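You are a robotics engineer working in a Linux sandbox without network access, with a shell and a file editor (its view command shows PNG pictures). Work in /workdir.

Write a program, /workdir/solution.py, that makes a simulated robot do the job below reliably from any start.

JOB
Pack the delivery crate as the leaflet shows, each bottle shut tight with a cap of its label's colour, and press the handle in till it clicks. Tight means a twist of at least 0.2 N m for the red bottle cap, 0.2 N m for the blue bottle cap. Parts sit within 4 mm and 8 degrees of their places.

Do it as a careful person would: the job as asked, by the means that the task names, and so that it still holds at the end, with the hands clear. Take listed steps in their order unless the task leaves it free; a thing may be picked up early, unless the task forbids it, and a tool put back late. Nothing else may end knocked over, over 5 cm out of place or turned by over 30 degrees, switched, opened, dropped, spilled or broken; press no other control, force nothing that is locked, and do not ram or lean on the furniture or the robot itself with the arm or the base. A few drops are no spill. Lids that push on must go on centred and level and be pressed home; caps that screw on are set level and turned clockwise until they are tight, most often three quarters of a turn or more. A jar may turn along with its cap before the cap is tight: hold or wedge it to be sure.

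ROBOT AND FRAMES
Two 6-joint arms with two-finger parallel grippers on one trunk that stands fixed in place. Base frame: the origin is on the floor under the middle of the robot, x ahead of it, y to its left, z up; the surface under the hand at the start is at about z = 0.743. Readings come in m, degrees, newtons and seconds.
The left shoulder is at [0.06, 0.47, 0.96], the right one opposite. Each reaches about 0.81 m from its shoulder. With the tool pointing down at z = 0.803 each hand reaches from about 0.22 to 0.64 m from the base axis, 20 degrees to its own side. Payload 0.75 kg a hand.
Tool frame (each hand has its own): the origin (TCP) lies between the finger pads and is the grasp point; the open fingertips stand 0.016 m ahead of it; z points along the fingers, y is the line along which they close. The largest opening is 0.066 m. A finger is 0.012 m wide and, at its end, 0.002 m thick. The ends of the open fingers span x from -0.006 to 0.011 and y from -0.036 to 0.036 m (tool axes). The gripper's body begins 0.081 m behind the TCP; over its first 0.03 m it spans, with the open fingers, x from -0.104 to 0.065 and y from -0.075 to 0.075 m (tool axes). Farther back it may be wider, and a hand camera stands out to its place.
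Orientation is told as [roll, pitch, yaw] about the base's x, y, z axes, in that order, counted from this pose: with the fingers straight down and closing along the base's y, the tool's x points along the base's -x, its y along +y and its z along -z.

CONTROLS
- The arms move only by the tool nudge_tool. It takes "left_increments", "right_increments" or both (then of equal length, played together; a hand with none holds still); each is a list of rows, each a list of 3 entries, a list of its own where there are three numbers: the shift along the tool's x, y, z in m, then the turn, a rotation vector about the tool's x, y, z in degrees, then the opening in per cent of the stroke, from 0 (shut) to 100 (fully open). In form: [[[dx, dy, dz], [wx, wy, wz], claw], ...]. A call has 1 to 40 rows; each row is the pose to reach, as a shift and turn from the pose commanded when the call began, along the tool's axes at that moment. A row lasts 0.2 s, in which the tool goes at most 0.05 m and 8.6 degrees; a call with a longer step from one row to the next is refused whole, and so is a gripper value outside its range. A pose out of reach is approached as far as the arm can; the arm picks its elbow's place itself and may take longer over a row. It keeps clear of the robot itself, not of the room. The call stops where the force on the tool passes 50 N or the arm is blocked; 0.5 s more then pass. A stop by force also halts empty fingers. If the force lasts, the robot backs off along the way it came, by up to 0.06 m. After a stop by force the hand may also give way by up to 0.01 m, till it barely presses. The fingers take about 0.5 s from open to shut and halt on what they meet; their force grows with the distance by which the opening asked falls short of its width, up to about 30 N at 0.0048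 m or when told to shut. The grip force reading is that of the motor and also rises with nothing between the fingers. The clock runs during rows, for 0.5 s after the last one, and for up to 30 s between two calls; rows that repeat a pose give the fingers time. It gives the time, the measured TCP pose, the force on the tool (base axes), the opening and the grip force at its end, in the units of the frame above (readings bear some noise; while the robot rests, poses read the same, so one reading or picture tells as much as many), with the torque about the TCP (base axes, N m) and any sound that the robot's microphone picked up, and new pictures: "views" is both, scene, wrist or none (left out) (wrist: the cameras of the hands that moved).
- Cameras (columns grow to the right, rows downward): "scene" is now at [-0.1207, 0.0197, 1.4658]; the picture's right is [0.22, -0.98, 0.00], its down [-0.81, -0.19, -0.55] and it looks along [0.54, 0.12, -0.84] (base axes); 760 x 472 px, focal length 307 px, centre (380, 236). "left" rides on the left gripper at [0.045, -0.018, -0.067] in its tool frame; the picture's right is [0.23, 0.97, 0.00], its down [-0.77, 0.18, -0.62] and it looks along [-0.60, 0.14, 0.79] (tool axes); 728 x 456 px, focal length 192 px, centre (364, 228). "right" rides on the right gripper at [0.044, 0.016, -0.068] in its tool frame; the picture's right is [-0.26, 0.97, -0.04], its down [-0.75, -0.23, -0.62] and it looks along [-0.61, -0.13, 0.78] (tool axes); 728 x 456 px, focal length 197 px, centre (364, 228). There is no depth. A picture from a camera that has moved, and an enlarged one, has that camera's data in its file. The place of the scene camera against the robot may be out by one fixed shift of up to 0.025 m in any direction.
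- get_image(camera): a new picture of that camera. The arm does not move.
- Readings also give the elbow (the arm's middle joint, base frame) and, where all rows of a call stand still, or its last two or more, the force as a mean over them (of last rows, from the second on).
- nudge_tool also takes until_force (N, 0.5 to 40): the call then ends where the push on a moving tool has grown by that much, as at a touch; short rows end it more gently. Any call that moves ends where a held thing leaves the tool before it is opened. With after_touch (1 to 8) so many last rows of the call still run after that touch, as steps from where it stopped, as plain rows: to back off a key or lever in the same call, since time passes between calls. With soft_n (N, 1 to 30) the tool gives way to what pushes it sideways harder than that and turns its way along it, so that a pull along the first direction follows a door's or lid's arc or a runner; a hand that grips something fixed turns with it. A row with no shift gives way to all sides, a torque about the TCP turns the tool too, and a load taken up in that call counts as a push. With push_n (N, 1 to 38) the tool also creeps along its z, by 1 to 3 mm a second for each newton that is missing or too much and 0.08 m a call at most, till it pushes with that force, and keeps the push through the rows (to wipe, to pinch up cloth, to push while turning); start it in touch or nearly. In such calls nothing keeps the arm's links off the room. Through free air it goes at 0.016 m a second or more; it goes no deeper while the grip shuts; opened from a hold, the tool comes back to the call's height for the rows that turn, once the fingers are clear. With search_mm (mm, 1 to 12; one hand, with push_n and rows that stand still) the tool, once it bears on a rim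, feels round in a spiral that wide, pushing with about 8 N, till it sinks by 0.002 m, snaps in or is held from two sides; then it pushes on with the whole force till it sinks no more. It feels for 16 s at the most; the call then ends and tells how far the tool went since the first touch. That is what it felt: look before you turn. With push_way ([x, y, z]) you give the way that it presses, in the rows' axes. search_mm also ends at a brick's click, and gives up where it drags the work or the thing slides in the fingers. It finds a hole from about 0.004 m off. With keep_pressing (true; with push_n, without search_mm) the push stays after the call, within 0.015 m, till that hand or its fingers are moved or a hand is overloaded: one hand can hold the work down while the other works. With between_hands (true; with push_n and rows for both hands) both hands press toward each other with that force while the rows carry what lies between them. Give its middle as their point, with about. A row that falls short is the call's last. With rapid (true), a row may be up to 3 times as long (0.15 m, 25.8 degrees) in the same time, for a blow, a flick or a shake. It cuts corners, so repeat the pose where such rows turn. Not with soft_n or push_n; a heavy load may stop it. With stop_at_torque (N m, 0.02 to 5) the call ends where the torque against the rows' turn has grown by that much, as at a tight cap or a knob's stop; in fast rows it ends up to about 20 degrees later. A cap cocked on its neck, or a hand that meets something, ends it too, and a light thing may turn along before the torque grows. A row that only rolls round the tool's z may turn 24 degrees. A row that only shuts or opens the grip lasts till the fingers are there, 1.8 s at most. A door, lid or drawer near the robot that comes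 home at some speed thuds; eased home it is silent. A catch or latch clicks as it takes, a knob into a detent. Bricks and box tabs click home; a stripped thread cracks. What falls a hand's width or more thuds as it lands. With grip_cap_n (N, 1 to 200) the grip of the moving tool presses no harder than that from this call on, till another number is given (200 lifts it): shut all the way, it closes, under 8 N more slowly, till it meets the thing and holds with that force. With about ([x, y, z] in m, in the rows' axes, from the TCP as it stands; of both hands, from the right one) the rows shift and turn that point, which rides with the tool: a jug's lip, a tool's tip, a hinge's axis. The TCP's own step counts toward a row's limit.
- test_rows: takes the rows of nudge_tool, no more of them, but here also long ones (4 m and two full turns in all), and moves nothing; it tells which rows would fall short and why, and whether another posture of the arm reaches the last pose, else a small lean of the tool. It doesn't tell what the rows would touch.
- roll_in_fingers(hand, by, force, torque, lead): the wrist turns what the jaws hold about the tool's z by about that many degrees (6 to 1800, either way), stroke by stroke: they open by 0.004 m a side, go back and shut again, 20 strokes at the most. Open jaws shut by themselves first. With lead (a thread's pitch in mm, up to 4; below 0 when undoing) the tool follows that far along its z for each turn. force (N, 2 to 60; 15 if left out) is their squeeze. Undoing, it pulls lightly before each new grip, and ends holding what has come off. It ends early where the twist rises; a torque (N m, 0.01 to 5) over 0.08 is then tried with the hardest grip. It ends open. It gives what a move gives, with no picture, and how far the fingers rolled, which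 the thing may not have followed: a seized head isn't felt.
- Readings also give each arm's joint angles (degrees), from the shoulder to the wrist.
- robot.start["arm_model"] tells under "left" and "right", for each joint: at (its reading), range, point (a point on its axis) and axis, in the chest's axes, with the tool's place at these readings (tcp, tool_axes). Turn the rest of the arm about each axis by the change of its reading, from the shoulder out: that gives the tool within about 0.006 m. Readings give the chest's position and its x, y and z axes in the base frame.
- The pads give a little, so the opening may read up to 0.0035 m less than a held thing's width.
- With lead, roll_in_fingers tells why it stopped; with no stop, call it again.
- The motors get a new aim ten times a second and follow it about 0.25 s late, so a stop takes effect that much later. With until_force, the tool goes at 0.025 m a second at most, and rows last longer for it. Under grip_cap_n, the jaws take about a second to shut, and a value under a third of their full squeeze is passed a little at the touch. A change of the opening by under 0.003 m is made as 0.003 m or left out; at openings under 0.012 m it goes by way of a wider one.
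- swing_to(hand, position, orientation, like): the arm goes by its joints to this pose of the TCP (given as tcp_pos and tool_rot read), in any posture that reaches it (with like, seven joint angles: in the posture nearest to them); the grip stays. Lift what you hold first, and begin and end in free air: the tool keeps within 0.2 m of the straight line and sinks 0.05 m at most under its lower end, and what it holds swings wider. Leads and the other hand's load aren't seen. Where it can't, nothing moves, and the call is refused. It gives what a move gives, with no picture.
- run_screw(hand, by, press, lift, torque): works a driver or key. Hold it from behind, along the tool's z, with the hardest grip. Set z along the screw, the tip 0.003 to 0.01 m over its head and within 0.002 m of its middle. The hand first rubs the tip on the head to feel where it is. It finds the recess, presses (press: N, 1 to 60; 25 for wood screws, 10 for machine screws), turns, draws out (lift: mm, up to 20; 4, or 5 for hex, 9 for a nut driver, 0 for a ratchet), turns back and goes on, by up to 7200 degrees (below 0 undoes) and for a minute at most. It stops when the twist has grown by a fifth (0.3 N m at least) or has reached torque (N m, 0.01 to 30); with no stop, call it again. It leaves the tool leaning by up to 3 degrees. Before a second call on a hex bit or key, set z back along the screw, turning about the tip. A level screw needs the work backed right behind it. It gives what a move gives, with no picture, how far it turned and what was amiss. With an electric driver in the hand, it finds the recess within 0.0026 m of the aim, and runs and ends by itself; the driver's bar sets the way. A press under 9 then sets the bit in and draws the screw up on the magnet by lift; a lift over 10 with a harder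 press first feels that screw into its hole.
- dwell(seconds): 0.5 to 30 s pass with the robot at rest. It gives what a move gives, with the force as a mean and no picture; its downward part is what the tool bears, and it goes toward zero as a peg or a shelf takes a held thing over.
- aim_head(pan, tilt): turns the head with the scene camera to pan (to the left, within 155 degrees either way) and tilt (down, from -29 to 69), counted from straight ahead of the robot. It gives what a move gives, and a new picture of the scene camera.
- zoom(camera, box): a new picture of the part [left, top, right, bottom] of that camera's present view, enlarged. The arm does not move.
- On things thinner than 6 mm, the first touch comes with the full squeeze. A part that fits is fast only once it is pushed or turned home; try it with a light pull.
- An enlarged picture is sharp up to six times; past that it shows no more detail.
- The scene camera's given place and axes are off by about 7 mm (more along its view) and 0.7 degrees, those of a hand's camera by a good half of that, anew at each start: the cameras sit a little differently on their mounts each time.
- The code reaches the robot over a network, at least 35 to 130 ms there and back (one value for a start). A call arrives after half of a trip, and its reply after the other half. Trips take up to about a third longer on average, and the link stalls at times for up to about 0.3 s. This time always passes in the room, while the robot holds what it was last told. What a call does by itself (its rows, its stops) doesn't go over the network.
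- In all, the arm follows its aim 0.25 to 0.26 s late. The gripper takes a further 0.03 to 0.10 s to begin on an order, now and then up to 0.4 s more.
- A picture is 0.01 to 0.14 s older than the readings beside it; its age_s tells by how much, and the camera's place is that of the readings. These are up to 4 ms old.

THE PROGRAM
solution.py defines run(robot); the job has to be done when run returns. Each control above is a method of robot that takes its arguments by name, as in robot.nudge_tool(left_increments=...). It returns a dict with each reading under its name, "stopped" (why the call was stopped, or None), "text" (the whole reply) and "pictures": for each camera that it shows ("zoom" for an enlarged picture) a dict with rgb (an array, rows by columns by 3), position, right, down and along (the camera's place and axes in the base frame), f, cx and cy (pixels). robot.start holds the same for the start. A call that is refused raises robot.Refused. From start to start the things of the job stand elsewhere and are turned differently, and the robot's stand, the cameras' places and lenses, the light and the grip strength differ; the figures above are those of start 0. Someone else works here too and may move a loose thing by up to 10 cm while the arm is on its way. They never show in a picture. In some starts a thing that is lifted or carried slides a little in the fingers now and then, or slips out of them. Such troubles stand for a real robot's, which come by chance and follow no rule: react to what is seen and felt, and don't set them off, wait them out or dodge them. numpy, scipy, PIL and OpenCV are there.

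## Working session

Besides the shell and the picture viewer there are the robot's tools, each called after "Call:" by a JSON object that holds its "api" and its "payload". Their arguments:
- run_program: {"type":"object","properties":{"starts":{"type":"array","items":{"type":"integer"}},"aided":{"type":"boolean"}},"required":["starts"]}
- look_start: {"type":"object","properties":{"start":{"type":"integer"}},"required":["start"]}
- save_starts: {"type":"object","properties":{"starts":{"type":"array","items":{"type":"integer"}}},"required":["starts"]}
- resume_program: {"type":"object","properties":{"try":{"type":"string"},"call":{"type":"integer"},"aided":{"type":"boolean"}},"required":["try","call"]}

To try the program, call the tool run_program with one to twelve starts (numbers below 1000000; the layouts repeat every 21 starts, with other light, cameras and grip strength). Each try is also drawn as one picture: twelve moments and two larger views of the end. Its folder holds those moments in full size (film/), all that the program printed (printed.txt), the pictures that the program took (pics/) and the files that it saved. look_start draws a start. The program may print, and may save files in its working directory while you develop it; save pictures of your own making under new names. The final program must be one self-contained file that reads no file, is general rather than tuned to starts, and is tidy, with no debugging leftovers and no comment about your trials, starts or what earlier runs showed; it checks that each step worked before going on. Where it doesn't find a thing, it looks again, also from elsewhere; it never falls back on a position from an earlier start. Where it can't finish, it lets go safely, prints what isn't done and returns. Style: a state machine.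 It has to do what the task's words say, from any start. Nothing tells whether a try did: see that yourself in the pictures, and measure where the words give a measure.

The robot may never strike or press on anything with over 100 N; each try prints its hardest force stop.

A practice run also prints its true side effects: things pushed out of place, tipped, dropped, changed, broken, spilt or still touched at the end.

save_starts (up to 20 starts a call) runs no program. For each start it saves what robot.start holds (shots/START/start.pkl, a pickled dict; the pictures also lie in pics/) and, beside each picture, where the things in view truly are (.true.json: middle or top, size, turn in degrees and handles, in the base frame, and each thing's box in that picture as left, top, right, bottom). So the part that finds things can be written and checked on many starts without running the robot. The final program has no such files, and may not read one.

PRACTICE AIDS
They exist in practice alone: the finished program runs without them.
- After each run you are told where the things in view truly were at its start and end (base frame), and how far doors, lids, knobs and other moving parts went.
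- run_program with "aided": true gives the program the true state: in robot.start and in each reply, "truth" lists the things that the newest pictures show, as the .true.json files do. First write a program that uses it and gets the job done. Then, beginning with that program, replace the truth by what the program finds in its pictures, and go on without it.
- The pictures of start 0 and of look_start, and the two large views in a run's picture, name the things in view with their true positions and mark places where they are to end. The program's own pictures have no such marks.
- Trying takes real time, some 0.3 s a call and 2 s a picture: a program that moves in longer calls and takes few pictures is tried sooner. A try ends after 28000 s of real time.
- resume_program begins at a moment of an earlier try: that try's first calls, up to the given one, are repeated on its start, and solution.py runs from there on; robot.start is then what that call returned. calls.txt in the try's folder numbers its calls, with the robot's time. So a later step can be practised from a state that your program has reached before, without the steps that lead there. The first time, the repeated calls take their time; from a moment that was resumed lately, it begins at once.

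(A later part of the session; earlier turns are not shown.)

```bash
cd /workdir && cat src/planner.py; cat exp/trace.py exp/rec.py exp/e11.py exp/e10.py
```

```text
# ---------------------------------------------------------------- planning

@dataclass
class Pinch:
    """Where the pads may take a shape (mm): the point between them, the way they close, the width there, and what speaks against it."""
    point: tuple
    way: np.ndarray
    width: float
    cost: float = 0.0
    bite: float = 7.0


def around(point, diameter, cost=0.0):
    return [Pinch(point, rot(Z * angle * DEG) @ X, diameter, cost) for angle in range(0, 180, 15)]


PINCHES = {LONG_DIVIDER: [Pinch((x, 0, z), Y, 6, abs(x) / 80 + (z > 35)) for x in (0, -38, 38) for z in (35, 42)],
           SHORT_DIVIDER: [Pinch((x, 0, z), Y, 6, abs(x) / 80 + (z > 35)) for x in (-24, 24, -36, 36) for z in (35, 42)],
           ICE_PACK: [Pinch((0, 0, 73), rot(Z * skew * DEG) @ Y, 25.6, abs(skew) / 10) for skew in (0, -12, 12, -24, 24, -35, 35)]
           + [Pinch((0, 0, 73), rot(Z * skew * DEG) @ X, 53.6, 0.5 + abs(skew) / 10) for skew in (0, -12, 12)],
           HANDLE: [Pinch((0, 0, 161.3), rot(X * lean * DEG) @ Y, 19.7, 0, 14) for lean in range(-30, 31, 15)]
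           + [Pinch((x, 0, 161.3), Z, 19.7, 2, 6) for x in (0, -35, 35)] + [Pinch((x, 0, 115), X, 8.5, 2.5, 5) for x in (-91.8, 91.8)],
           CRATE: [Pinch((0, y, 54), Y, 11.4) for y in (-64.2, 64.2)] + [Pinch((x, y, 54), X, 11.1) for x in (-81.3, 81.3) for y in (-35, 35)],
           **{shape: around((0, 0, 126), 30) for shape in BOTTLE.values()},
           **{shape: around((0, 0, 11), 35.4) for shape in CAP.values()}}
SMALL_THINGS = ICE_PACK, *BOTTLE.values(), *CAP.values()
REACH, STANDOFF = 0.598, 0.05
COMMON_GROUND, MEETING_POINT = (0.35, 0.0), (0.30, 0.0, 1.02)


@dataclass(eq=False)
class Grip:
    """A hand's pose T in a thing's frame."""
    arm: Arm
    T: np.ndarray
    width: float
    cost: float
    opening: float = STROKE


@dataclass
class Carry:
    """A thing, its grip and the frame that it is brought to; there the other hand may take it over."""
    thing: Body
    grip: Grip
    goal: Frame
    cost: float
    onward: "Carry" = None


def pinch_point(thing):
    return np.multiply(PINCHES[thing.shape][0].point, MM)


def strain(arm, poses, *rises):
    """What it costs an arm to hold these poses, and so much above them; without bound where it cannot."""
    worst = 0
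    for rise in rises:
        q = arm.joints(pose(Z * rise) @ poses)
        room = np.minimum(q - JOINT_LOW, JOINT_HIGH - q)
        cost = np.exp(-np.abs(room) / (12 * DEG)).sum(-1) + 0.2 * q[..., 3] ** 2 + 0.03 * q[..., 5] ** 2
        worst = np.maximum(worst, np.where(room.min(-1) > 0, cost, np.inf))
    return worst + 1.5 * (1 + poses[..., 2, 2])


def backed_off(T, distance):
    return T @ pose(-Z * distance)


def crowding(gap):
    return math.inf if gap < 0.5 * MM else 1.5 * math.exp(-gap / (4 * MM))


def can_meet(a, b):
    """Whether two grips on a thing are far enough apart for one hand to take it from the other."""
    return a.arm is not b.arm and all(norm((a.T - b.T) @ (0, 0, z, 1)) > gap for z, gap in ((-0.1, 0.14), (0.01, 0.024)))


def cheapest(bounds, checked):
    """Check the entries of a table of least costs in their order, for a while; gives the best carry that the checks yield."""
    best, patience = None, 400
    for index in zip(*np.unravel_index(np.argsort(bounds, axis=None), bounds.shape)):
        if bounds[index] >= (best.cost if best else math.inf) or patience < 0:
            break
        carry = checked(bounds[index], *index)
        if carry:
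            patience -= 8 if best else 1
            best = carry if carry.cost < (best.cost if best else math.inf) else best
    return best


class Planner:
    """Chooses arms, grips and ways through the air."""

    def __init__(self, place):
        self.place = place

    def grips_for(self, thing):
        grips = []
        for pinch, sign, angle in itertools.product(PINCHES[thing.shape], (-1, 1), range(0, 360, 10)):
            way = sign * pinch.way
            along = rot(way * angle * DEG) @ (X if abs(way[2]) > 0.1 else Z)
            T = pose(np.multiply(pinch.point, MM * thing.scale), np.c_[np.cross(way, along), way, along]) @ pose(pinch.bite * MM * Z - TIP)
            grips += [Grip(arm, T, pinch.width * MM * thing.scale, pinch.cost) for arm in self.place.rig.arms]
        return grips

    def reaching(self, grips, frames, *rises):
        """The strain of each grip on a thing in each frame; without bound where the hand would be in the table."""
        costs, places = np.empty((len(grips), len(frames))), np.array([frame.pose for frame in frames]).reshape(-1, 4, 4)
        corners = np.vstack([part.point(part.shape.corners) for part in self.place.rig.left.gripper(Frame(np.eye(4)), 0.03)])
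        for arm in self.place.rig.arms:
            rows = [k for k, grip in enumerate(grips) if grip.arm is arm]
            poses = places @ np.array([grips[k].T for k in rows]).reshape(-1, 1, 4, 4)
            lowest = (poses[..., 2, :3] @ corners[ConvexHull(corners).vertices].T).min(-1) + poses[..., 2, 3]
            costs[rows] = np.where(lowest > self.place.table.T[2, 3], strain(arm, poses, *rises), np.inf)
        return costs

    def within_reach(self, thing, frames, *rises):
        """The grips that reach a thing in some of the frames, and their costs in each."""
        grips = self.grips_for(thing)
        costs = self.reaching(grips, frames, *rises) + [[grip.cost] for grip in grips]
        rows = np.flatnonzero(np.isfinite(costs).any(1))
        return [grips[k] for k in rows], costs[rows]

    def hand_gap(self, arm, T, opening, obstacles):
        """The gap around an open hand that comes up to T to take or leave a thing."""
        gap = math.inf
        for distance in (0, 0.02, STANDOFF):
            if gap > 0:
                gap = min(gap, self.place.clearance(arm.gripper(Frame(backed_off(T, distance)), opening), obstacles))
        return gap

    def taking(self, thing, grip, obstacles):
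        """The cost of the crowding around a grip; sets the opening to come with."""
        T, best = thing.pose @ grip.T, math.inf
        if grip.width < STROKE - 6 * MM and min(thing.gap(part) for part in grip.arm.gripper(Frame(T), STROKE)) > 1 * MM:
            for opening in np.minimum(STROKE, grip.width + np.array([0.024, 0.014, 0.008, 0.036])):
                play = min([(opening - grip.width) / 2] + [thing.gap(part) for part in grip.arm.gripper(Frame(T), opening)[:2]])
                if crowding(play) + 0.1 < best:
                    cost = crowding(play) + crowding(self.hand_gap(grip.arm, T, opening, obstacles))
                    best, grip.opening = min((best, grip.opening), (cost, opening))
        return best

    def leaving(self, thing, grip, frame):
        return crowding(self.hand_gap(grip.arm, frame.pose @ grip.T, grip.width + 0.008, self.place.obstacles(thing)))

    def can_take(self, thing, obstacles):
        grips, costs = self.within_reach(thing, [thing], 0, 0.03)
        return any(self.taking(thing, grips[k], obstacles) < 1.5 for k in np.argsort(costs[:, 0])[:200])

    def carry(self, thing, goals, drop, extra_costs=0.0):
        """The best way to bring a thing plumb down by drop into one of the goal frames, or None."""
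        grips, costs = self.within_reach(thing, [thing], 0, 0.03)
        taking = functools.cache(lambda g: self.taking(thing, grips[g], self.place.obstacles(thing)))

        def checked(cost, g, k):
            return taking(g) < math.inf and Carry(thing, grips[g], goals[k], cost + taking(g) + self.leaving(thing, grips[g], goals[k]))

        return cheapest(costs + self.reaching(grips, goals, 0, drop) + extra_costs, checked)

    def relay(self, thing, goals, drop, in_air):
        """The best way to one of the goals with a change of grip, on the table or from hand to hand; or None."""
        firsts, takes = self.within_reach(thing, [thing], 0, 0.03)
        seconds, puts = self.within_reach(thing, goals, 0, drop)
        if in_air:
            turns = Rotation.random(600, random_state=0).as_matrix()
            spots, tolls = [Frame(pose(MEETING_POINT, R) @ pose(-thing.shape.middle * thing.scale)) for R in turns], np.zeros(600)
            there, onward = (0.4 * self.reaching(grips, spots, 0) for grips in (firsts, seconds))
        else:
            spots, tolls = self.place.free_spots(thing, pinch_point(thing), COMMON_GROUND)
            there, onward = (self.reaching(grips, spots, 0, 0.03) for grips in (firsts, seconds))
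        taking = functools.cache(lambda g: self.taking(thing, firsts[g], self.place.obstacles(thing)))
        leaving = functools.cache(lambda grip, frame: self.leaving(thing, grip, frame))

        def checked(_, g, h):
            goal, s = goals[puts[h].argmin()], (there[g] + onward[h] + tolls).argmin()
            cost = takes[g, 0] + there[g, s] + tolls[s] + onward[h, s] + puts[h].min() + taking(g) + leaving(seconds[h], goal) + 1
            if cost == math.inf:
                return None
            change = leaving(firsts[g], spots[s]) + leaving(seconds[h], spots[s])
            tolls[s] += min(change, 3) / 10
            if not in_air:
                return Carry(thing, firsts[g], spots[s], cost + change)
            seconds[h].opening = min(STROKE, seconds[h].width + 0.024)
            giver = firsts[g].arm.gripper(Frame(firsts[g].T, spots[s]), firsts[g].width + 0.02)
            change += 3 * crowding(self.hand_gap(seconds[h].arm, spots[s].pose @ seconds[h].T, seconds[h].opening, giver) - 6 * MM)
            return Carry(thing, firsts[g], spots[s], cost + change, Carry(thing, seconds[h], goal, 0))

        costs = np.array([(row + tolls + onward).min(1, initial=math.inf) for row in there]).reshape(len(firsts), len(seconds))
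        if in_air:
            costs += [[0 if can_meet(a, b) else math.inf for b in seconds] for a in firsts] or 0
        return cheapest(costs + takes + puts.min(1), checked)

    def set_aside(self, thing, avoided):
        """The best way to bring a thing onto a free spot away from another thing, or None. The crate is only pushed a little."""
        if thing.shape is CRATE:
            spots = self.place.crate_shifts()
            gaps = np.array([Body(CRATE, spot.pose, None, thing.scale).gap(avoided, 0.1) for spot in spots])
            return self.carry(thing, spots, 0, np.where(gaps > thing.gap(avoided, 0.1) + 5 * MM, -80 * gaps, np.inf))
        spots, tolls = self.place.free_spots(thing, pinch_point(thing), np.add(COMMON_GROUND, (0, 0.5 * thing.middle[1])))
        apart = np.array([norm((spot.pose[:3, 3] - avoided.middle)[:2]) for spot in spots]) - avoided.radius
        return self.carry(thing, spots, 0.02, tolls + 8 * np.exp(-apart / 0.06))

    def stroke(self, cap):
        """An arm, and its hand's turns for one clockwise stroke around a cap: as long and as upright as can be."""
        best, point = (math.inf, None, None), cap.point(pinch_point(cap))
        for tilt, sign, arm in itertools.product((0, 10, 15, 20, 25, 30, 35, 40, 45), (1, -1), self.place.rig.arms):
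            if tilt / 15 + 0.7 >= best[0]:
                break
            turns = np.array([pose(rotation=tool_axes(-heading * DEG, sign * tilt * DEG)) @ pose(-PAD) for heading in range(0, 360, 10)])
            poses, obstacles = pose(point) @ turns, self.place.obstacles(cap, cap.parent)
            costs, rolls = strain(arm, poses, 0, 0.025), arm.joints(poses)[:, 5]
            for k in np.flatnonzero(np.isfinite(costs)):
                costs[k] += crowding(self.place.clearance(arm.gripper(Frame(poses[k]), 0.05), obstacles) - 3 * MM)
            for first, count in itertools.product(range(36), range(4, 19)):
                rows = (first + np.arange(count + 1)) % 36
                cost = tilt / 15 + 12 / count + costs[rows].max()
                if cost < best[0] and np.abs(np.diff(rolls[rows])).max() < 1:
                    best = cost, arm, turns[rows]
        if best[1] is None:
            raise Setback(f"no hand can turn the {cap.shape.name}")
        return best[1:]

    def push(self, thing, point, opening):
        """An arm, and the pose in a thing's frame in which its fingertips, astride its x, rest on a point of it."""
        leans = itertools.product(range(-60, 61, 10), range(-20, 21, 10), (0, math.pi))
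        touches = np.array([pose(point, rot(X * aside * DEG) @ tool_axes(heading, tilt * DEG)) @ pose(-TIP) for tilt, aside, heading in leans])
        options = [(cost + 2 * abs(touch[1, 2]), arm, touch) for arm in self.place.rig.arms
                   for cost, touch in zip(strain(arm, thing.pose @ touches, -0.02, 0.02), touches)]
        for cost, arm, touch in sorted(options, key=lambda option: option[0]):
            if cost < math.inf and self.hand_gap(arm, thing.pose @ touch, opening, self.place.obstacles(thing)) > 4 * MM:
                return arm, touch
        raise Setback(f"no hand can press the {thing.shape.name}")

    def gap_at(self, arm, q, obstacles):
        hand = Frame(arm.tool(q))
        movers = arm.gripper(hand, max(arm.width, arm.opening)) + arm.limbs(q)[1:]
        if arm.load:
            movers.append(Body(arm.load.shape, arm.load.T, hand, arm.load.scale))
        return self.place.clearance(movers, obstacles)

    def route(self, arm, end):
        """Joint angles that lead the arm through free air to those of end, no higher than needed. Bottles stay upright."""
        def rising(q, level, retreat):
            """Corners from q up to a level: plumb as far as the arm reaches, then toward the shoulder."""
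            T = arm.tool(q)
            wrist = apply(T, -HAND * Z) - arm.linkage.base
            radius, rise = norm(wrist[:2]), max(0, level - T[2, 3])
            plumb = np.clip(math.sqrt(max(0, REACH ** 2 - radius ** 2)) - wrist[2], 0, rise)
            needed = max(0, radius - math.sqrt(REACH ** 2 - (wrist[2] + rise) ** 2))
            moves = (plumb, 0), (rise, needed), (rise, max(needed, min(retreat, radius - 0.25)))
            return [arm.joints(shifted(T, Z * up - unit(wrist * (1, 1, 0)) * back)) for up, back in moves]

        obstacles, legs = self.place.obstacles(arm.load) + self.place.rig.other(arm).parts(), {}
        ends = [(arm.tool(q)[:3, 3], self.gap_at(arm, q, obstacles)) for q in (arm.q, end)]
        may_tip = not (arm.load and arm.load.shape in BOTTLE.values())

        def is_free(q):
            wanted = min(gap - 1.5 * MM + 0.08 * norm((arm.tool(q)[:3, 3] - point) * (1, 1, 0.1)) for point, gap in ends)
            return self.gap_at(arm, q, obstacles) >= min(wanted, 0.012)

        def leg(a, b):
            key = tuple(np.r_[a, b].round(4))
            if key not in legs:
                legs[key] = None
                for move in [arm.swing] + [arm.sweep] * may_tip:
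                    steps = move(a, b, 0.012)
                    if steps and all(is_free(q) for k in (2, 0, 1, 3) for q in steps[k::4]):
                        legs[key] = steps[::-3][::-1] + [b]
                        break
            return legs[key]

        lowest = min(point[2] for point, _ in ends)
        for retreat, level in itertools.product((0, 0.08, 0.2), np.arange(lowest, max(1.15, lowest + 0.1), 0.02)):
            corners = np.array(rising(arm.q, level, retreat) + rising(end, level, retreat)[::-1])
            if not may_tip and np.any(corners != corners.clip(JOINT_LOW - 2 * DEG, JOINT_HIGH + 2 * DEG)):
                continue
            corners = [arm.q, *corners.clip(JOINT_LOW - 2 * DEG, JOINT_HIGH + 2 * DEG), end]
            pairs = [(a, b) for a, b in zip(corners, corners[1:]) if np.abs(a - b).max() > 1e-4]
            if all(leg(a, b) for a, b in pairs):
                return [q for a, b in pairs for q in leg(a, b)] or [end]
        raise Setback(f"the {arm.side} arm has no free way")

# ---- dev tracing: writes trace.txt, overlays and state pickles
import re
def T_(*a): print(re.sub(r'\[ ','[',re.sub(r'(?<=\S) +',' ',' '.join(map(str,(_R.n,*a))))).replace('-0.0','0').replace('0.0','0'),file=_TR,flush=True)
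def short(b): return ''.join(x[0] for x in b.shape.name.upper().split())
def instrument(R,job,pics=True,out='trace.txt'):
    global _R,_TR; _R=R; _TR=open(out,'w') if out else sys.stdout
    np.set_printoptions(precision=1,floatmode='fixed')
    oc,og,oj,ol=Workplace.sight,Arm.follow,Arm.set_jaws,Workplace.look; last=[]
    def off(): return rel(job.carry.thing,job.carry.goal.pose)
    def look(*a): last[:]=ol(*a); return list(last)
    def err(w,t):
        B=true_bodies(R.last.get('truth') or [],w.crate.scale); c=[b for b in B if b.shape is CRATE]; m=[b for b in B if b.shape is t.shape and norm(b.middle-t.middle)<.03]
        if not(c and m): return ''
        b=min(m,key=lambda b:norm(b.middle-t.middle)); d=((t.middle-w.crate.middle)-(np.array(b.centre)-c[0].middle))/MM
        return 'ERR %s'%d.round().astype(int) if abs(d).max()>1.5+2*(t.shape in (HANDLE,ICE_PACK)) else 'ok'
    def sight(w,arm,t,sp,*hosts):
        before={b:b.T for b in (t,*hosts)}; r=oc(w,arm,t,sp,*hosts)
        T_(' fit %.2f'%r,err(w,t),*['%s%s'%(short(b),d if b is t else d[[0,1,5]]) for b in before if abs(d:=step_to(np.eye(4),inverse(before[b])@b.T)/UN).max()>.5],'trim',step_to(np.eye(4),arm.trim)[:3]/MM,('off %s'%off()) if job.carry and norm(off()[:3])<100 else '')
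        if pics: cv2.imwrite('a%d.jpg'%R.n,np.hstack([overlay(p,w.things,w.things)[:456] for p in last]),[cv2.IMWRITE_JPEG_QUALITY,92])
        return r
    def follow(a,path,**k):
        r=og(a,path,**k); e=step_to(a.tool(path[-1]),a.hand.T)/UN
        if r['stopped'] or extra(r) or abs(e).max()>1.5 or a.load and norm(off()[:3])<100: T_(' move',*(['off',off()] if a.load and norm(off()[:3])<100 else ['err',e]),'F',a.force.round().astype(int),'w %.1f'%(a.width/MM),r['stopped'] or '',*extra(r))
        return r
    def set_jaws(a,o,**k):
        r=oj(a,o,**k); T_(' jaws %.1f -> %.1f'%(o/MM,a.width/MM),r['stopped'] or '',*extra(r)); return r
    Workplace.sight,Arm.follow,Arm.set_jaws,Workplace.look=sight,follow,set_jaws,look
def announce(job,state):
    c=job.carry
    T_(state.__name__.upper(),*([c.grip.arm.side,short(c.thing),'cost %.1f open %.0f'%(c.cost,c.grip.opening/MM),'tilt %.0f %.0f'%(180-lean_of(c.thing.pose@c.grip.T)/DEG,180-lean_of(c.goal.pose@c.grip.T)/DEG),job.seat.at if job.depth else 'relay'] if state.__name__=='approach' else []))
def drive(R,job,state,stop=lambda job,state:False,save=True):
    while state and not stop(job,state):
        if save: save_state((job,state.__name__),'s%d.pkl'%R.n)
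        announce(job,state)
        try: state=state()
        except Setback as e: T_('SETBACK',e); print(R.n,'SETBACK',e); break
    if save and state: save_state((job,state.__name__),'s%d.pkl'%R.n)
    print('end',R.n,'%.0fs'%(time.time()-R.t0))
def resume(robot,run,n):
    R=Rec(robot); R.n=n; job,name=load_state(f'/workdir/runs/{run}/s{n}.pkl',R); instrument(R,job); return R,job,getattr(job,name)

# ---- dev harness: records calls, saves/restores state
import pickle, time, sys, types, io, os
np.set_printoptions(suppress=True,linewidth=200,precision=2)
def _slim(r):
    r=dict(r)
    if r.get('pictures'): r['pictures']={k:{**v,'rgb':cv2.imencode('.png',v['rgb'],[cv2.IMWRITE_PNG_COMPRESSION,1])[1]} for k,v in r['pictures'].items()}
    return r
class Rec:
    def __init__(s,robot):
        s.r=robot; s.start=robot.start; s.Refused=robot.Refused; s.n=0; s.f=open('log.pkl','wb'); s.truth=robot.start.get('truth'); s.last=robot.start; s.t0=time.time()
        pickle.dump(('start',{},_slim(robot.start)),s.f)
    def __getattr__(s,n):
        def f(**k):
            try: r=getattr(s.r,n)(**k)
            except s.Refused as e:
                pickle.dump((n,k,{'refused':str(e)}),s.f); s.f.flush(); s.n+=1; raise
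            s.n+=1
            if r.get('truth'): s.truth=r['truth']
            if 'time' in r: s.last=r
            pickle.dump((n,k,_slim(r)),s.f); s.f.flush(); return r
        return f
def _named():
    d={}
    for k,v in list(globals().items()):
        if isinstance(v,type) and v.__module__==Frame.__module__ or isinstance(v,Shape): d[k]=v
        elif isinstance(v,dict) and k.isupper(): d.update({f'{k}[{a}]':b for a,b in v.items() if isinstance(b,Shape)})
    return d
def save_state(obj,name):
    ids={id(v):k for k,v in _named().items()}
    class P(pickle.Pickler):
        def persistent_id(s,o): return 'ROBOT' if type(o).__name__ in('Rec','Replay') else ids.get(id(o))
    with open(name,'wb') as f: P(f).dump(obj)
def load_state(name,robot=None):
    d=_named(); d['ROBOT']=robot
    class U(pickle.Unpickler):
        def persistent_load(s,k): return d[k]
    return U(open(name,'rb')).load()
def extra(r): return [l for l in r['text'].split('\n') if l and not l.startswith(('left','right','chest','head','time'))]
UN=np.r_[[MM]*3,[DEG]*3]
def shots(name,w,pics,bodies=None):
    sheet([overlay(p,bodies or w.things,w.things) for p in pics],len(pics),name+'.png')
def rel(b,T): return step_to(np.eye(4),inverse(T)@b.pose)/UN
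def run(robot):
    R=Rec(robot); job=Job(R); instrument(R,job); drive(R,job,job.survey,lambda j,s:s.__name__=='tighten')
def run(robot):
    R=Rec(robot); R.n=39; w=load_state('/workdir/runs/013_start3/w.pkl',R)
    job=Job.__new__(Job); job.rig,job.place,job.planner=w.rig,w,Planner(w); job.steps,job.seat,job.carry=leaflet(),None,None
    instrument(R,job); drive(R,job,job.plan,lambda j,s:all(x.done for x in j.steps[3]))
```

```bash
cd /workdir && cat src/vision.py
```

```text
# ---------------------------------------------------------------- frames and pictures

class Frame:
    """A pose T in its parent's frame (in the base frame if it has no parent)."""

    def __init__(self, T, parent=None):
        self.T, self.parent = T, parent

    @property
    def pose(self):
        return self.T if self.parent is None else self.parent.pose @ self.T

    def put(self, T, parent=None):
        """Set the pose in the base frame, and ride on parent from now on."""
        self.T, self.parent = (T if parent is None else inverse(parent.pose) @ T), parent

    def rides_on(self, frame):
        return self is frame or (self.parent is not None and self.parent.rides_on(frame))


class Body(Frame):
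    def __init__(self, shape, T, parent=None, scale=1.0):
        super().__init__(T, parent)
        self.shape, self.scale = shape, scale

    def point(self, local):
        return apply(self.pose, np.asarray(local) * self.scale)

    @property
    def middle(self):
        return self.point(self.shape.middle)

    @property
    def radius(self):
        return self.shape.radius * self.scale

    @property
    def skin(self):
        return self.point(self.shape.skin)

    def distance(self, points, far=0.03):
        """How far each point lies outside of the body, at least; no more than far is told."""
        shape, local = self.shape, apply(inverse(self.pose), points) / self.scale
        near = np.all((local > shape.low - far) & (local < shape.high + far), axis=1)
        result = np.full(len(local), far)
        if near.any():
            heights = np.maximum.reduceat(shape.normals @ local[near].T - shape.offsets[:, None], shape.first_faces)
            result[near] = np.minimum(far, self.scale * heights.min(0))
        return result

    def gap(self, other, far=0.03):
        if norm(self.middle - other.middle) > self.radius + other.radius + far:
            return far
        return min(self.distance(other.skin, far).min(), other.distance(self.skin, far).min())

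    def overlaps(self, other):
        return self.gap(other) < -2 * MM or any(a.distance(b.point(b.shape.core)).min() < 0 for a, b in ((self, other), (other, self)))


# Each colour is a stretch between two points (log red/green, log blue/green), from shade to full light.
HUES = {GREEN: ((-0.14, -0.16), (-0.22, -0.20)), WOOD: ((0.12, -0.27), (0.28, -0.40)),
        RED: ((0.62, -0.05), (1.50, 0.0)), BLUE: ((-0.30, 0.36), (-0.65, 0.80)),
        CYAN: ((-0.36, 0.08), (-0.75, 0.14)), BROWN: ((0.30, -0.21), (0.46, -0.30)),
        GREY: ((0.0, 0.05), (0.02, -0.05)), YELLOW: ((0.05, -0.70), (0.35, -1.40))}


def colour_table():
    grid = np.stack(np.meshgrid(*[np.linspace(-2, 2, 201)] * 2, indexing="ij"), axis=-1)
    gaps = []
    for a, b in np.array([HUES[c] for c in range(len(HUES))]):
        along = np.clip((grid - a) @ (b - a) / ((b - a) @ (b - a)), 0, 1)
        gaps.append(np.linalg.norm(grid - a - along[..., None] * (b - a), axis=-1))
    weights = np.exp((np.min(gaps, axis=0) - np.array(gaps)) / 0.04)
    shares = weights / weights.sum(0)
    shares[WOOD] += 0.6 * shares[BROWN]
    return np.concatenate([shares, 1 - shares[[GREEN]], np.ones_like(shares[:1]), np.zeros_like(shares[:2])]).astype(np.float32)


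COLOUR_TABLE = colour_table()


def chroma(rgb):
    logs = np.log(rgb + 5.0)
    return logs[..., 0] - logs[..., 1], logs[..., 2] - logs[..., 1]


def camera_pose(data):
    axes = np.c_[data["right"], data["down"], data["along"]]
    return pose(data["position"], Rotation.from_matrix(axes).as_matrix())


class Picture:
    """A picture taken from the frame eye, with the robot's parts where they were at the time."""

    def __init__(self, data, eye, gains, robot_parts):
        self.eye, self.robot_parts, self.f = eye, robot_parts, data["f"]
        self.centre = np.array([data["cx"], data["cy"]]) - 0.5
        self.rgb = cv2.GaussianBlur(data["rgb"].astype(np.float32) * np.float32(gains), (0, 0), 0.7)
        self.size = np.array(self.rgb.shape[1::-1])
        self.level = float(np.percentile(self.rgb[::8, ::8, 1], 85))
        self.maps = {}

    def colour_cast(self, table):
        """The gains that give the table its usual green."""
        points = np.array(list(itertools.product(np.linspace(0.25, 0.7, 30), np.linspace(-0.5, 0.5, 60), [table])))
        eye = self.eye.pose[:3, 3]
        pixels, depth = self.project(points)
        rgb = self.sample(pixels[self.contains(pixels) & (depth > 0) & (cast(eye, points - eye, self.robot_parts)[1] < 0)])
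        hues = np.stack(chroma(rgb[rgb[:, 1] > 0.4 * self.level]), axis=1)
        peak = np.median(hues, axis=0)
        for share in (70, 50, 50):
            gaps = np.linalg.norm(hues - peak, axis=1)
            peak = np.median(hues[gaps <= np.percentile(gaps, share)], axis=0)
        red, blue = np.mean(HUES[GREEN], axis=0) - peak
        return np.exp([red, 0, blue])

    def project(self, points):
        local = apply(inverse(self.eye.pose), points)
        depth = local[..., 2]
        return self.centre + self.f * local[..., :2] / np.maximum(depth, 1e-3)[..., None], depth

    def rays(self, pixels):
        """Directions whose length along the camera's axis is one."""
        flat = (np.asarray(pixels, float) - self.centre) / self.f
        return np.concatenate([flat, np.ones(flat.shape[:-1] + (1,))], axis=-1) @ self.eye.pose[:3, :3].T

    def on_level(self, pixels, z):
        eye, rays = self.eye.pose[:3, 3], self.rays(pixels)
        return eye + rays * ((z - eye[2]) / np.minimum(rays[..., 2], -1e-3))[..., None]

    def contains(self, pixels, margin=3):
        return np.all((pixels > margin) & (pixels < self.size - 1 - margin), axis=-1)

    def may_show(self, body):
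        pixels, depth = self.project(body.point(body.shape.corners))
        return depth.max() > 0 and np.all(pixels.max(0) > 0) and np.all(pixels.min(0) < self.size)

    def sample(self, pixels):
        flat = np.asarray(pixels, np.float32).reshape(-1, 2)
        rows = np.resize(flat, (len(flat) // 1024 + 1, 1024, 2))
        values = cv2.remap(self.rgb, rows, None, cv2.INTER_LINEAR, borderMode=cv2.BORDER_REPLICATE)
        return values.reshape(-1, 3)[:len(flat)].reshape(np.shape(pixels)[:-1] + (3,))

    def likeness(self, rgb, colour):
        """From 0 to 1, how much these values look like that colour (one, or one for each)."""
        a, b = (np.clip((c + 2) * 50 + 0.5, 0, 200).astype(int) for c in chroma(rgb))
        share = COLOUR_TABLE[colour, a, b]
        light = rgb.max(-1) / self.level
        black = np.maximum(share * np.clip((0.8 - light) / 0.25, 0, 1), np.clip((0.4 - light) / 0.15, 0, 1))
        return np.where(colour >= BLACK, black, share)

    def mask(self, colour):
        return cv2.blur(self.likeness(self.rgb, colour).astype(np.float32), (3, 3)) > 0.45

    def cells(self, pixels):
        return tuple(np.clip(pixels[..., k] + 0.5, 0, self.size[k] - 1).astype(int) for k in (1, 0))

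    def outside_of(self, colour, pixels):
        """How many pixels these lie outside of that colour's patches; below zero inside."""
        if colour not in self.maps:
            inside = self.mask(colour).astype(np.uint8)
            outer, inner = (cv2.distanceTransform(m, cv2.DIST_L2, 3) for m in (1 - inside, inside))
            self.maps[colour] = np.clip(np.round(outer - inner), -120, 120).astype(np.int8)
        return self.maps[colour][self.cells(pixels)].astype(np.float32)

    def off_edge(self, pixels, normals):
        """How many pixels these lie from an edge that faces their way."""
        if "edges" not in self.maps:
            grey = np.sqrt(self.rgb.max(-1) / self.level) * 400
            du, dv = (cv2.Sobel(grey, cv2.CV_32F, *order) for order in ((1, 0), (0, 1)))
            edges, facing = cv2.Canny(du.astype(np.int16), dv.astype(np.int16), 50, 110) > 0, np.arctan2(dv, du)
            gaps = [cv2.distanceTransform(np.uint8(~edges | (abs(wrap(facing - k * math.pi / 8, math.pi)) > 0.4)), cv2.DIST_L2, 3)
                    for k in range(8)]
            self.maps["edges"] = np.minimum(gaps, 120).astype(np.uint8)
        facing = np.round(np.arctan2(normals[:, 1], normals[:, 0]) * 8 / math.pi).astype(int) % 8
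        return self.maps["edges"][(facing, *self.cells(pixels))].astype(np.float32)

    def patches(self, colour, scene):
        """The pixels of each patch of that colour which the scene's bodies do not account for."""
        mask = self.mask(colour)[::2, ::2]
        pixels = np.argwhere(mask)[:, ::-1] * 2
        taken = np.zeros_like(mask)
        taken[mask] = np.isin(cast(self.eye.pose[:3, 3], self.rays(pixels), scene)[2], (colour, BROWN, OPAQUE))
        left = mask & ~ndimage.binary_dilation(taken, iterations=2)
        labels, count = ndimage.label(ndimage.binary_dilation(left))
        return [np.argwhere((labels == k) & left)[:, ::-1] * 2 for k in np.flatnonzero(np.bincount(labels[left]) > 12)]


def cast(eye, rays, bodies):
    """What each ray meets first: how far (in ray lengths), which body, its colour and normal there."""
    count = len(rays)
    depth, owner = np.full(count, np.inf), np.full(count, -1)
    colour, normal = np.full(count, GREEN), np.tile(Z, (count, 1))
    ways = unit(rays)
    bodies = bodies if count else []

    def passing(offset, radius, directions):
        if norm(offset) <= radius:
            return np.arange(len(directions))
        return np.flatnonzero(directions @ offset > math.sqrt(offset @ offset - radius ** 2))

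    for index, body in enumerate(bodies):
        near = passing(body.middle - eye, body.shape.radius * body.scale, ways)
        if not len(near):
            continue
        T = body.pose
        origin = (eye - T[:3, 3]) @ T[:3, :3] / body.scale
        local, local_ways = rays[near] @ T[:3, :3] / body.scale, ways[near] @ T[:3, :3]
        for solid in body.shape.solids:
            some = passing(solid.middle - origin, solid.radius, local_ways)
            if solid.colour == CLEAR or not len(some):
                continue
            slope = local[some] @ solid.normals.T + 1e-12
            reach = (solid.offsets - solid.normals @ origin) / slope
            entries = np.where(slope < 0, reach, -np.inf)
            entry = entries.max(1)
            rows = near[some]
            hit = (entry > 0) & (entry < np.where(slope > 0, reach, np.inf).min(1)) & (entry < depth[rows])
            rows = rows[hit]
            depth[rows], owner[rows], colour[rows] = entry[hit], index, solid.colour
            normal[rows] = solid.normals[entries[hit].argmax(1)] @ T[:3, :3].T
    return depth, owner, colour, normal


# ---------------------------------------------------------------- fitting shapes to edges

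class Outline:
    """The points on a body's edges that a picture should show, with what lies on either side."""

    def __init__(self, body, picture, others, most=500):
        self.body, self.picture = body, picture
        bodies = [body] + [b for b in others + picture.robot_parts if b is not body]
        eye, axes = picture.eye.pose[:3, 3], body.pose[:3, :3]
        trace = body.shape.trace[:None if picture.may_show(body) else 0]
        points = body.point(trace[:, 0])
        way, n1, n2 = (trace[:, k] @ axes.T for k in (1, 2, 3))
        seen1, seen2 = (((eye - points) * n).sum(1) > 0 for n in (n1, n2))
        pixels, depth = picture.project(points)
        sharp = (n1 * n2).sum(1) < 0.85
        rows = np.flatnonzero(((seen1 != seen2) | (sharp & seen1)) & (depth > 0.02) & picture.contains(pixels))
        rows = rows[np.unique(np.round(pixels[rows] / 2.5), axis=0, return_index=True)[1]]
        points, pixels, depth = points[rows], pixels[rows], depth[rows]
        along = unit(picture.project(points + way[rows] * 1e-4)[0] - pixels)
        across = np.stack([along[:, 1], -along[:, 0]], axis=1)
        probes = np.concatenate([pixels - 1.3 * across, pixels + 1.3 * across, pixels])
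        far, owner, colour, normal = (v.reshape((3, len(rows)) + v.shape[1:]) for v in cast(eye, picture.rays(probes), bodies))
        own = body.shape.trace_colour[rows]
        fits = (owner[:2] == 0) & (colour[:2] == own)
        gap = np.where(fits, np.abs(np.minimum(far[:2], 9) - depth), 99)
        inner, each = gap.argmin(0), np.arange(len(rows))
        outer = 1 - inner
        beyond = colour[outer, each]
        rise = normal[inner, each, 2] - normal[outer, each, 2]
        bent = (normal[0] * normal[1]).sum(1) < 0.85
        keep = (fits.any(0) & (far[2] > depth - 0.7 * MM) & (beyond != OPAQUE)
                & ((beyond != own) | (bent & (own < BLACK)))
                & ((owner[outer, each] == 0) | (far[outer, each] > depth - 1.5 * MM)))
        keep = np.flatnonzero(keep)
        self.length = len(keep)
        keep = keep[np.linspace(0, len(keep) - 1, min(most, len(keep))).astype(int)]
        self.local, self.colour = trace[rows[keep], 0], own[keep]
        self.outward = (across * np.where(inner == 0, 1, -1)[:, None])[keep]
        self.border = (beyond != own)[keep]
        self.brighter = np.where(np.abs(rise) > 0.6, np.sign(rise), 0)[keep]

    def match(self, reach):
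        """For each point the likeliest edge within reach pixels: how far out it lies, and how sure it is."""
        picture = self.picture
        pixels = picture.project(self.body.point(self.local))[0]
        steps = np.arange(-math.ceil(reach) - 3, math.ceil(reach) + 4)
        line = pixels[:, None] + steps[:, None] * self.outward[:, None]
        along = self.outward[:, None, ::-1] * (1, -1)
        profile = sum(picture.sample(line + k * along) for k in (-1.5, 0, 1.5)) / 3
        change = (profile[:, 2:] - profile[:, :-2]) / np.sqrt((profile[:, 1:-1].max(-1, keepdims=True) + 15) * picture.level)
        slope = np.linalg.norm(change, axis=-1)
        before, here, after = slope[:, 1:-3], slope[:, 2:-2], slope[:, 3:-1]
        like = picture.likeness(profile, self.colour[:, None])
        inside, outside = np.maximum(like[:, 1:-5], like[:, :-6]), np.minimum(like[:, 5:-1], like[:, 6:])
        right_way = change.sum(-1)[:, 2:-2] * self.brighter[:, None] <= 0
        sure = np.where(self.border[:, None], inside * np.maximum(1 - outside, 0.25), inside * right_way)
        sure = sure * np.clip((here - 0.025) / 0.06, 0, 1) * ((here >= before) & (here > after))
        best = (sure * here ** 0.3 / (1 + (steps[3:-3] / reach) ** 2)).argmax(1)
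        a, b, c, sure = (v[np.arange(len(best)), best] for v in (before, here, after, sure))
        return steps[3:-3][best] + 0.5 * (a - c) / np.minimum(a - 2 * b + c, -1e-6) * (sure > 0), sure

    def nearness(self, points, blur):
        """For sets of trial places of the points: from 0 to 1, how well they follow the picture's edges."""
        picture = self.picture
        pixels = picture.project(points)[0]
        miss = picture.off_edge(pixels, self.outward)
        for colour in set(self.colour):
            rows = (self.colour == colour) & self.border
            buried = -picture.outside_of(colour, pixels[:, rows] + 1.5 * self.outward[rows])
            miss[:, rows] = np.clip(buried, 0, 2 * miss[:, rows] + 1.5)
            rows = self.colour == colour
            miss[:, rows] += np.maximum(0, picture.outside_of(colour, pixels[:, rows] - 1.5 * self.outward[rows]))
        return np.where(picture.contains(pixels, 0), blur / (blur + miss), 0.3).mean(-1)

    def agreement(self, slack=0.6 * MM):
        """The share of the outline that the picture bears out."""
        if not len(self.local):
            return 0.0
        depth = self.picture.project(self.body.point(self.local))[1]
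        tolerance = 1.0 + slack * self.picture.f / depth
        offset, sure = self.match(float(np.median(tolerance)) + 0.5)
        weight = np.where(self.border, 1.0, 0.5)
        return float(weight @ ((np.abs(offset) < tolerance) & (sure > 0.2)) / weight.sum())


class Unknown:
    """A frame that a fit may move. The columns of spread are the steps (base axes, about pivot) of one sigma."""

    def __init__(self, frame, spread, pivot=None):
        spread = np.asarray(spread, float)
        spread = np.diag(spread)[:, spread > 0] if spread.ndim == 1 else spread.copy()
        if pivot is not None:
            spread[:3] += np.cross(spread[3:].T, frame.pose[:3, 3] - pivot).T
        self.frame, self.start = frame, frame.T
        self.spread = self.outer_axes().T @ spread
        self.value = np.zeros(spread.shape[1])

    def outer_axes(self):
        parent = self.frame.parent
        return np.eye(6) if parent is None else np.kron(np.eye(2), parent.pose[:3, :3])

    def set(self, value):
        self.value = value
        self.frame.T = nudged(self.start, self.spread @ value)

    def effect(self, outline, points, pull):
        sign = int(outline.body.rides_on(self.frame)) - int(outline.picture.eye.rides_on(self.frame))
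        if not sign:
            return np.zeros((len(points), len(self.value)))
        return sign * np.c_[pull, np.cross(points - self.frame.pose[:3, 3], pull)] @ self.outer_axes() @ self.spread


class UnknownScale:
    """The common size of some bodies."""

    def __init__(self, bodies, spread):
        self.bodies, self.spread, self.start, self.value = bodies, spread, bodies[0].scale, np.zeros(1)

    def set(self, value):
        self.value = value
        for body in self.bodies:
            body.scale = self.start * math.exp(self.spread * value[0])

    def effect(self, outline, points, pull):
        growth = ((points - outline.body.pose[:3, 3]) * pull).sum(1, keepdims=True)
        return growth * self.spread * (outline.body in self.bodies)


class UnknownLinkage:
    """The errors of an arm, seen from its hand's frames at some joint angles."""

    def __init__(self, linkage, postures):
        self.linkage, self.postures, self.value = linkage, postures, linkage.errors / linkage.SPREAD
        self.slopes = {hand: np.transpose([step_to(linkage.tool(q), linkage.tool(q, linkage.errors + 0.01 * e)) * 100
                                           for e in np.diag(linkage.SPREAD)]) for hand, q in postures}

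    def set(self, value):
        self.value, self.linkage.errors = value, value * self.linkage.SPREAD
        for hand, q in self.postures:
            hand.T = self.linkage.tool(q)

    def effect(self, outline, points, pull):
        hand = outline.picture.eye.parent
        if hand not in self.slopes:
            return np.zeros((len(points), len(self.value)))
        return -np.c_[pull, np.cross(points - hand.T[:3, 3], pull)] @ self.slopes[hand]

    def follow_hands(self):
        """Take the errors that explain best where the hands' frames stand now."""
        weight = 1 / loose(4 * MM, 0.5 * DEG)
        J = np.vstack([self.slopes[hand] * weight[:, None] for hand, _ in self.postures])
        miss = np.concatenate([step_to(self.linkage.tool(q), hand.T) * weight for hand, q in self.postures])
        self.set(self.value + np.linalg.solve(J.T @ J + np.eye(len(self.value)), J.T @ miss - self.value))


def loose(shift, turn):
    return np.array([shift] * 3 + [turn] * 3)


def sliding(shift, turn, rise=0.0):
    return np.array([shift, shift, rise, 0, 0, turn])


def fit(pictures, bodies, unknowns, scene, reaches=(6, 4, 2.5, 1.5, 1), most=400):
    """Move the unknowns till the bodies' edges lie on the pictures' edges, seeking reaches mm around.

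    Gives the covariance of the unknowns' values."""
    ends = np.cumsum([len(u.value) for u in unknowns])
    normal = np.eye(ends[-1])
    for reach in reaches:
        matches = []
        for picture, body in itertools.product(pictures, bodies):
            outline = Outline(body, picture, scene, most)
            if len(outline.local) < 8:
                continue
            pixels, depth = picture.project(body.point(outline.local))
            fineness = picture.f / np.median(depth) * MM
            radius = float(np.clip(reach * max(fineness, picture.f / 200), 2, 30))
            offset, sure = outline.match(radius)
            sure = sure * np.where(outline.border, 1.0, 0.6 if reach < 3 else 0.15)
            sure *= min(1.0, 20 / len(sure)) / (0.5 ** 2 + (0.3 * fineness) ** 2)
            matches.append((outline, pixels + offset[:, None] * outline.outward, sure, radius))
        for tighten in (1.0, 0.6, 0.4, 0.3):
            values = np.concatenate([u.value for u in unknowns])
            normal, right = np.eye(len(values)), -values
            for outline, targets, sure, radius in matches:
                picture = outline.picture
                points = outline.body.point(outline.local)
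                pixels, depth = picture.project(points)
                miss = ((targets - pixels) * outline.outward).sum(1)
                inward = -((pixels - picture.centre) * outline.outward).sum(1)
                pull = np.c_[outline.outward * picture.f, inward] / depth[:, None] @ picture.eye.pose[:3, :3].T
                J = np.hstack([u.effect(outline, points, pull) for u in unknowns])
                weight = sure / (1 + (miss / max(0.8, radius * tighten)) ** 2) ** 2 / max(1.0, reach / 2) ** 2
                normal += J.T @ (J * weight[:, None])
                right += J.T @ (miss * weight)
            values = values + np.linalg.solve(normal, right)
            for unknown, value in zip(unknowns, np.split(values, ends[:-1])):
                unknown.set(value)
    return np.linalg.inv(normal)


def seek(frame, spread, pictures, bodies, scene, count=1200, pivot=None):
    """Move a frame to where the bodies follow the pictures' edges best, trying steps of about that spread."""
    outlines = [Outline(body, picture, scene, 60) for picture in pictures for body in bodies]
    outlines = [o for o in outlines if o.length > 5]
    weights = np.sqrt([o.length for o in outlines])
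    random, best = np.random.default_rng(0), np.zeros((1, 6))
    pivot = frame.pose[:3, 3] if pivot is None else pivot
    spread = np.diag(spread) if np.ndim(spread) == 1 else spread
    for width, blur in ((1.0, 8), (0.5, 5), (0.25, 3), (0.12, 2), (0.06, 2)):
        values = np.vstack([best, best[random.integers(len(best), size=count)] + width * random.normal(size=(count, 6))])
        steps = values @ spread.T
        turns, shifts = Rotation.from_rotvec(steps[:, 3:]).as_matrix(), steps[:, None, :3]
        score = -0.002 * (values ** 2 * spread.any(0)).sum(1)
        if frame in bodies:
            core = (frame.point(frame.shape.core) - pivot) @ turns.transpose(0, 2, 1) + shifts + pivot
            for other in scene:
                if other is not frame and STAND not in (other.shape, frame.shape):
                    score -= other.distance(core.reshape(-1, 3), 3 * MM).reshape(len(core), -1).min(1) < 2 * MM
        for outline, weight in zip(outlines, weights):
            points = outline.body.point(outline.local) - pivot
            points = points @ turns.transpose(0, 2, 1) + shifts if outline.body.rides_on(frame) else (points - shifts) @ turns
            score += outline.nearness(points + pivot, blur) * weight / weights.sum()
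        best = values[np.argsort(-score)[:round(20 * width ** 0.5)]]
    frame.put(nudged(pose(pivot), spread @ best[0]) @ shifted(frame.pose, -pivot), frame.parent)
    return score.max()


def support(body, pictures, scene):
    """The share of a body's outline that the pictures bear out, and how many of its points they should show."""
    outlines = [Outline(body, picture, scene, 200) for picture in pictures]
    length = sum(o.length for o in outlines)
    return sum(o.agreement() * o.length for o in outlines) / max(1, length), length


def sharpest(pictures, point, count=4):
    """The pictures that show a point best."""
    def worth(picture):
        eye, (pixel, depth) = picture.eye.pose[:3, 3], picture.project(point)
        shown = depth > 0 and picture.contains(pixel) and cast(eye, (point - eye)[None], picture.robot_parts)[0][0] > 1
        return shown * picture.f / norm(point - eye)

    return [picture for picture in sorted(pictures, key=worth)[-count:] if worth(picture)]


def hunt(shape, rest, scale, table, view, pictures, scene):
    """Where a thing of that shape may rest on the table, going by the patches of a view: (support, body), the best first."""
    found, size = [], 2 * shape.radius * scale
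    marked = shape.trace[shape.trace_colour == shape.colour, 0]
    mark = (marked.min(0) + marked.max(0)) / 2 * scale
    height = table.T[2, 3] + (rest @ mark)[2] - (shape.corners @ rest[2]).min() * scale + 4 * MM * (shape in DIVIDERS)
    turns = 16 if rest[2, 2] < 0.5 else math.ceil(16 / (shape.symmetry or 16))
    for patch in view.patches(shape.colour, scene):
        spots = view.on_level(patch, height)
        spot, extent = (spots.min(0) + spots.max(0)) / 2, np.ptp(spots, axis=0).max()
        if not (0.12 * size < extent < 0.15 + 2 * size and 0.1 < spot[0] < 0.85 and -0.48 < spot[1] < 0.65):
            continue
        trials, witnesses = [], sharpest(pictures, spot)
        seekers = [view] + [p for p in witnesses if p.eye is not view.eye][-2:]
        for yaw in np.arange(turns) * math.pi / 8:
            turn = rot(Z * yaw) @ rest
            body = Body(shape, inverse(table.T) @ pose(spot - turn @ mark, turn), table, scale)
            spread = sliding(0.008 + 0.15 * extent, 9 * DEG * (turns > 1))
            trials.append((seek(body, spread, seekers, [body], scene, 400, spot), body))
        for score, body in sorted(trials, key=lambda trial: -trial[0])[:2]:
            if score > 0.4:
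                spread = sliding(0.008, 4 * DEG * (turns > 1), 3 * MM * (shape in DIVIDERS))
                seek(body, spread, seekers, [body], scene, 200, body.middle)
                fit(witnesses, [body], [Unknown(body, spread, body.middle)], scene, (3, 2, 1), 150)
                share, length = support(body, witnesses, scene)
                found.append((share * length / (length + 10), body))
    return sorted(found, key=lambda item: -item[0])
```

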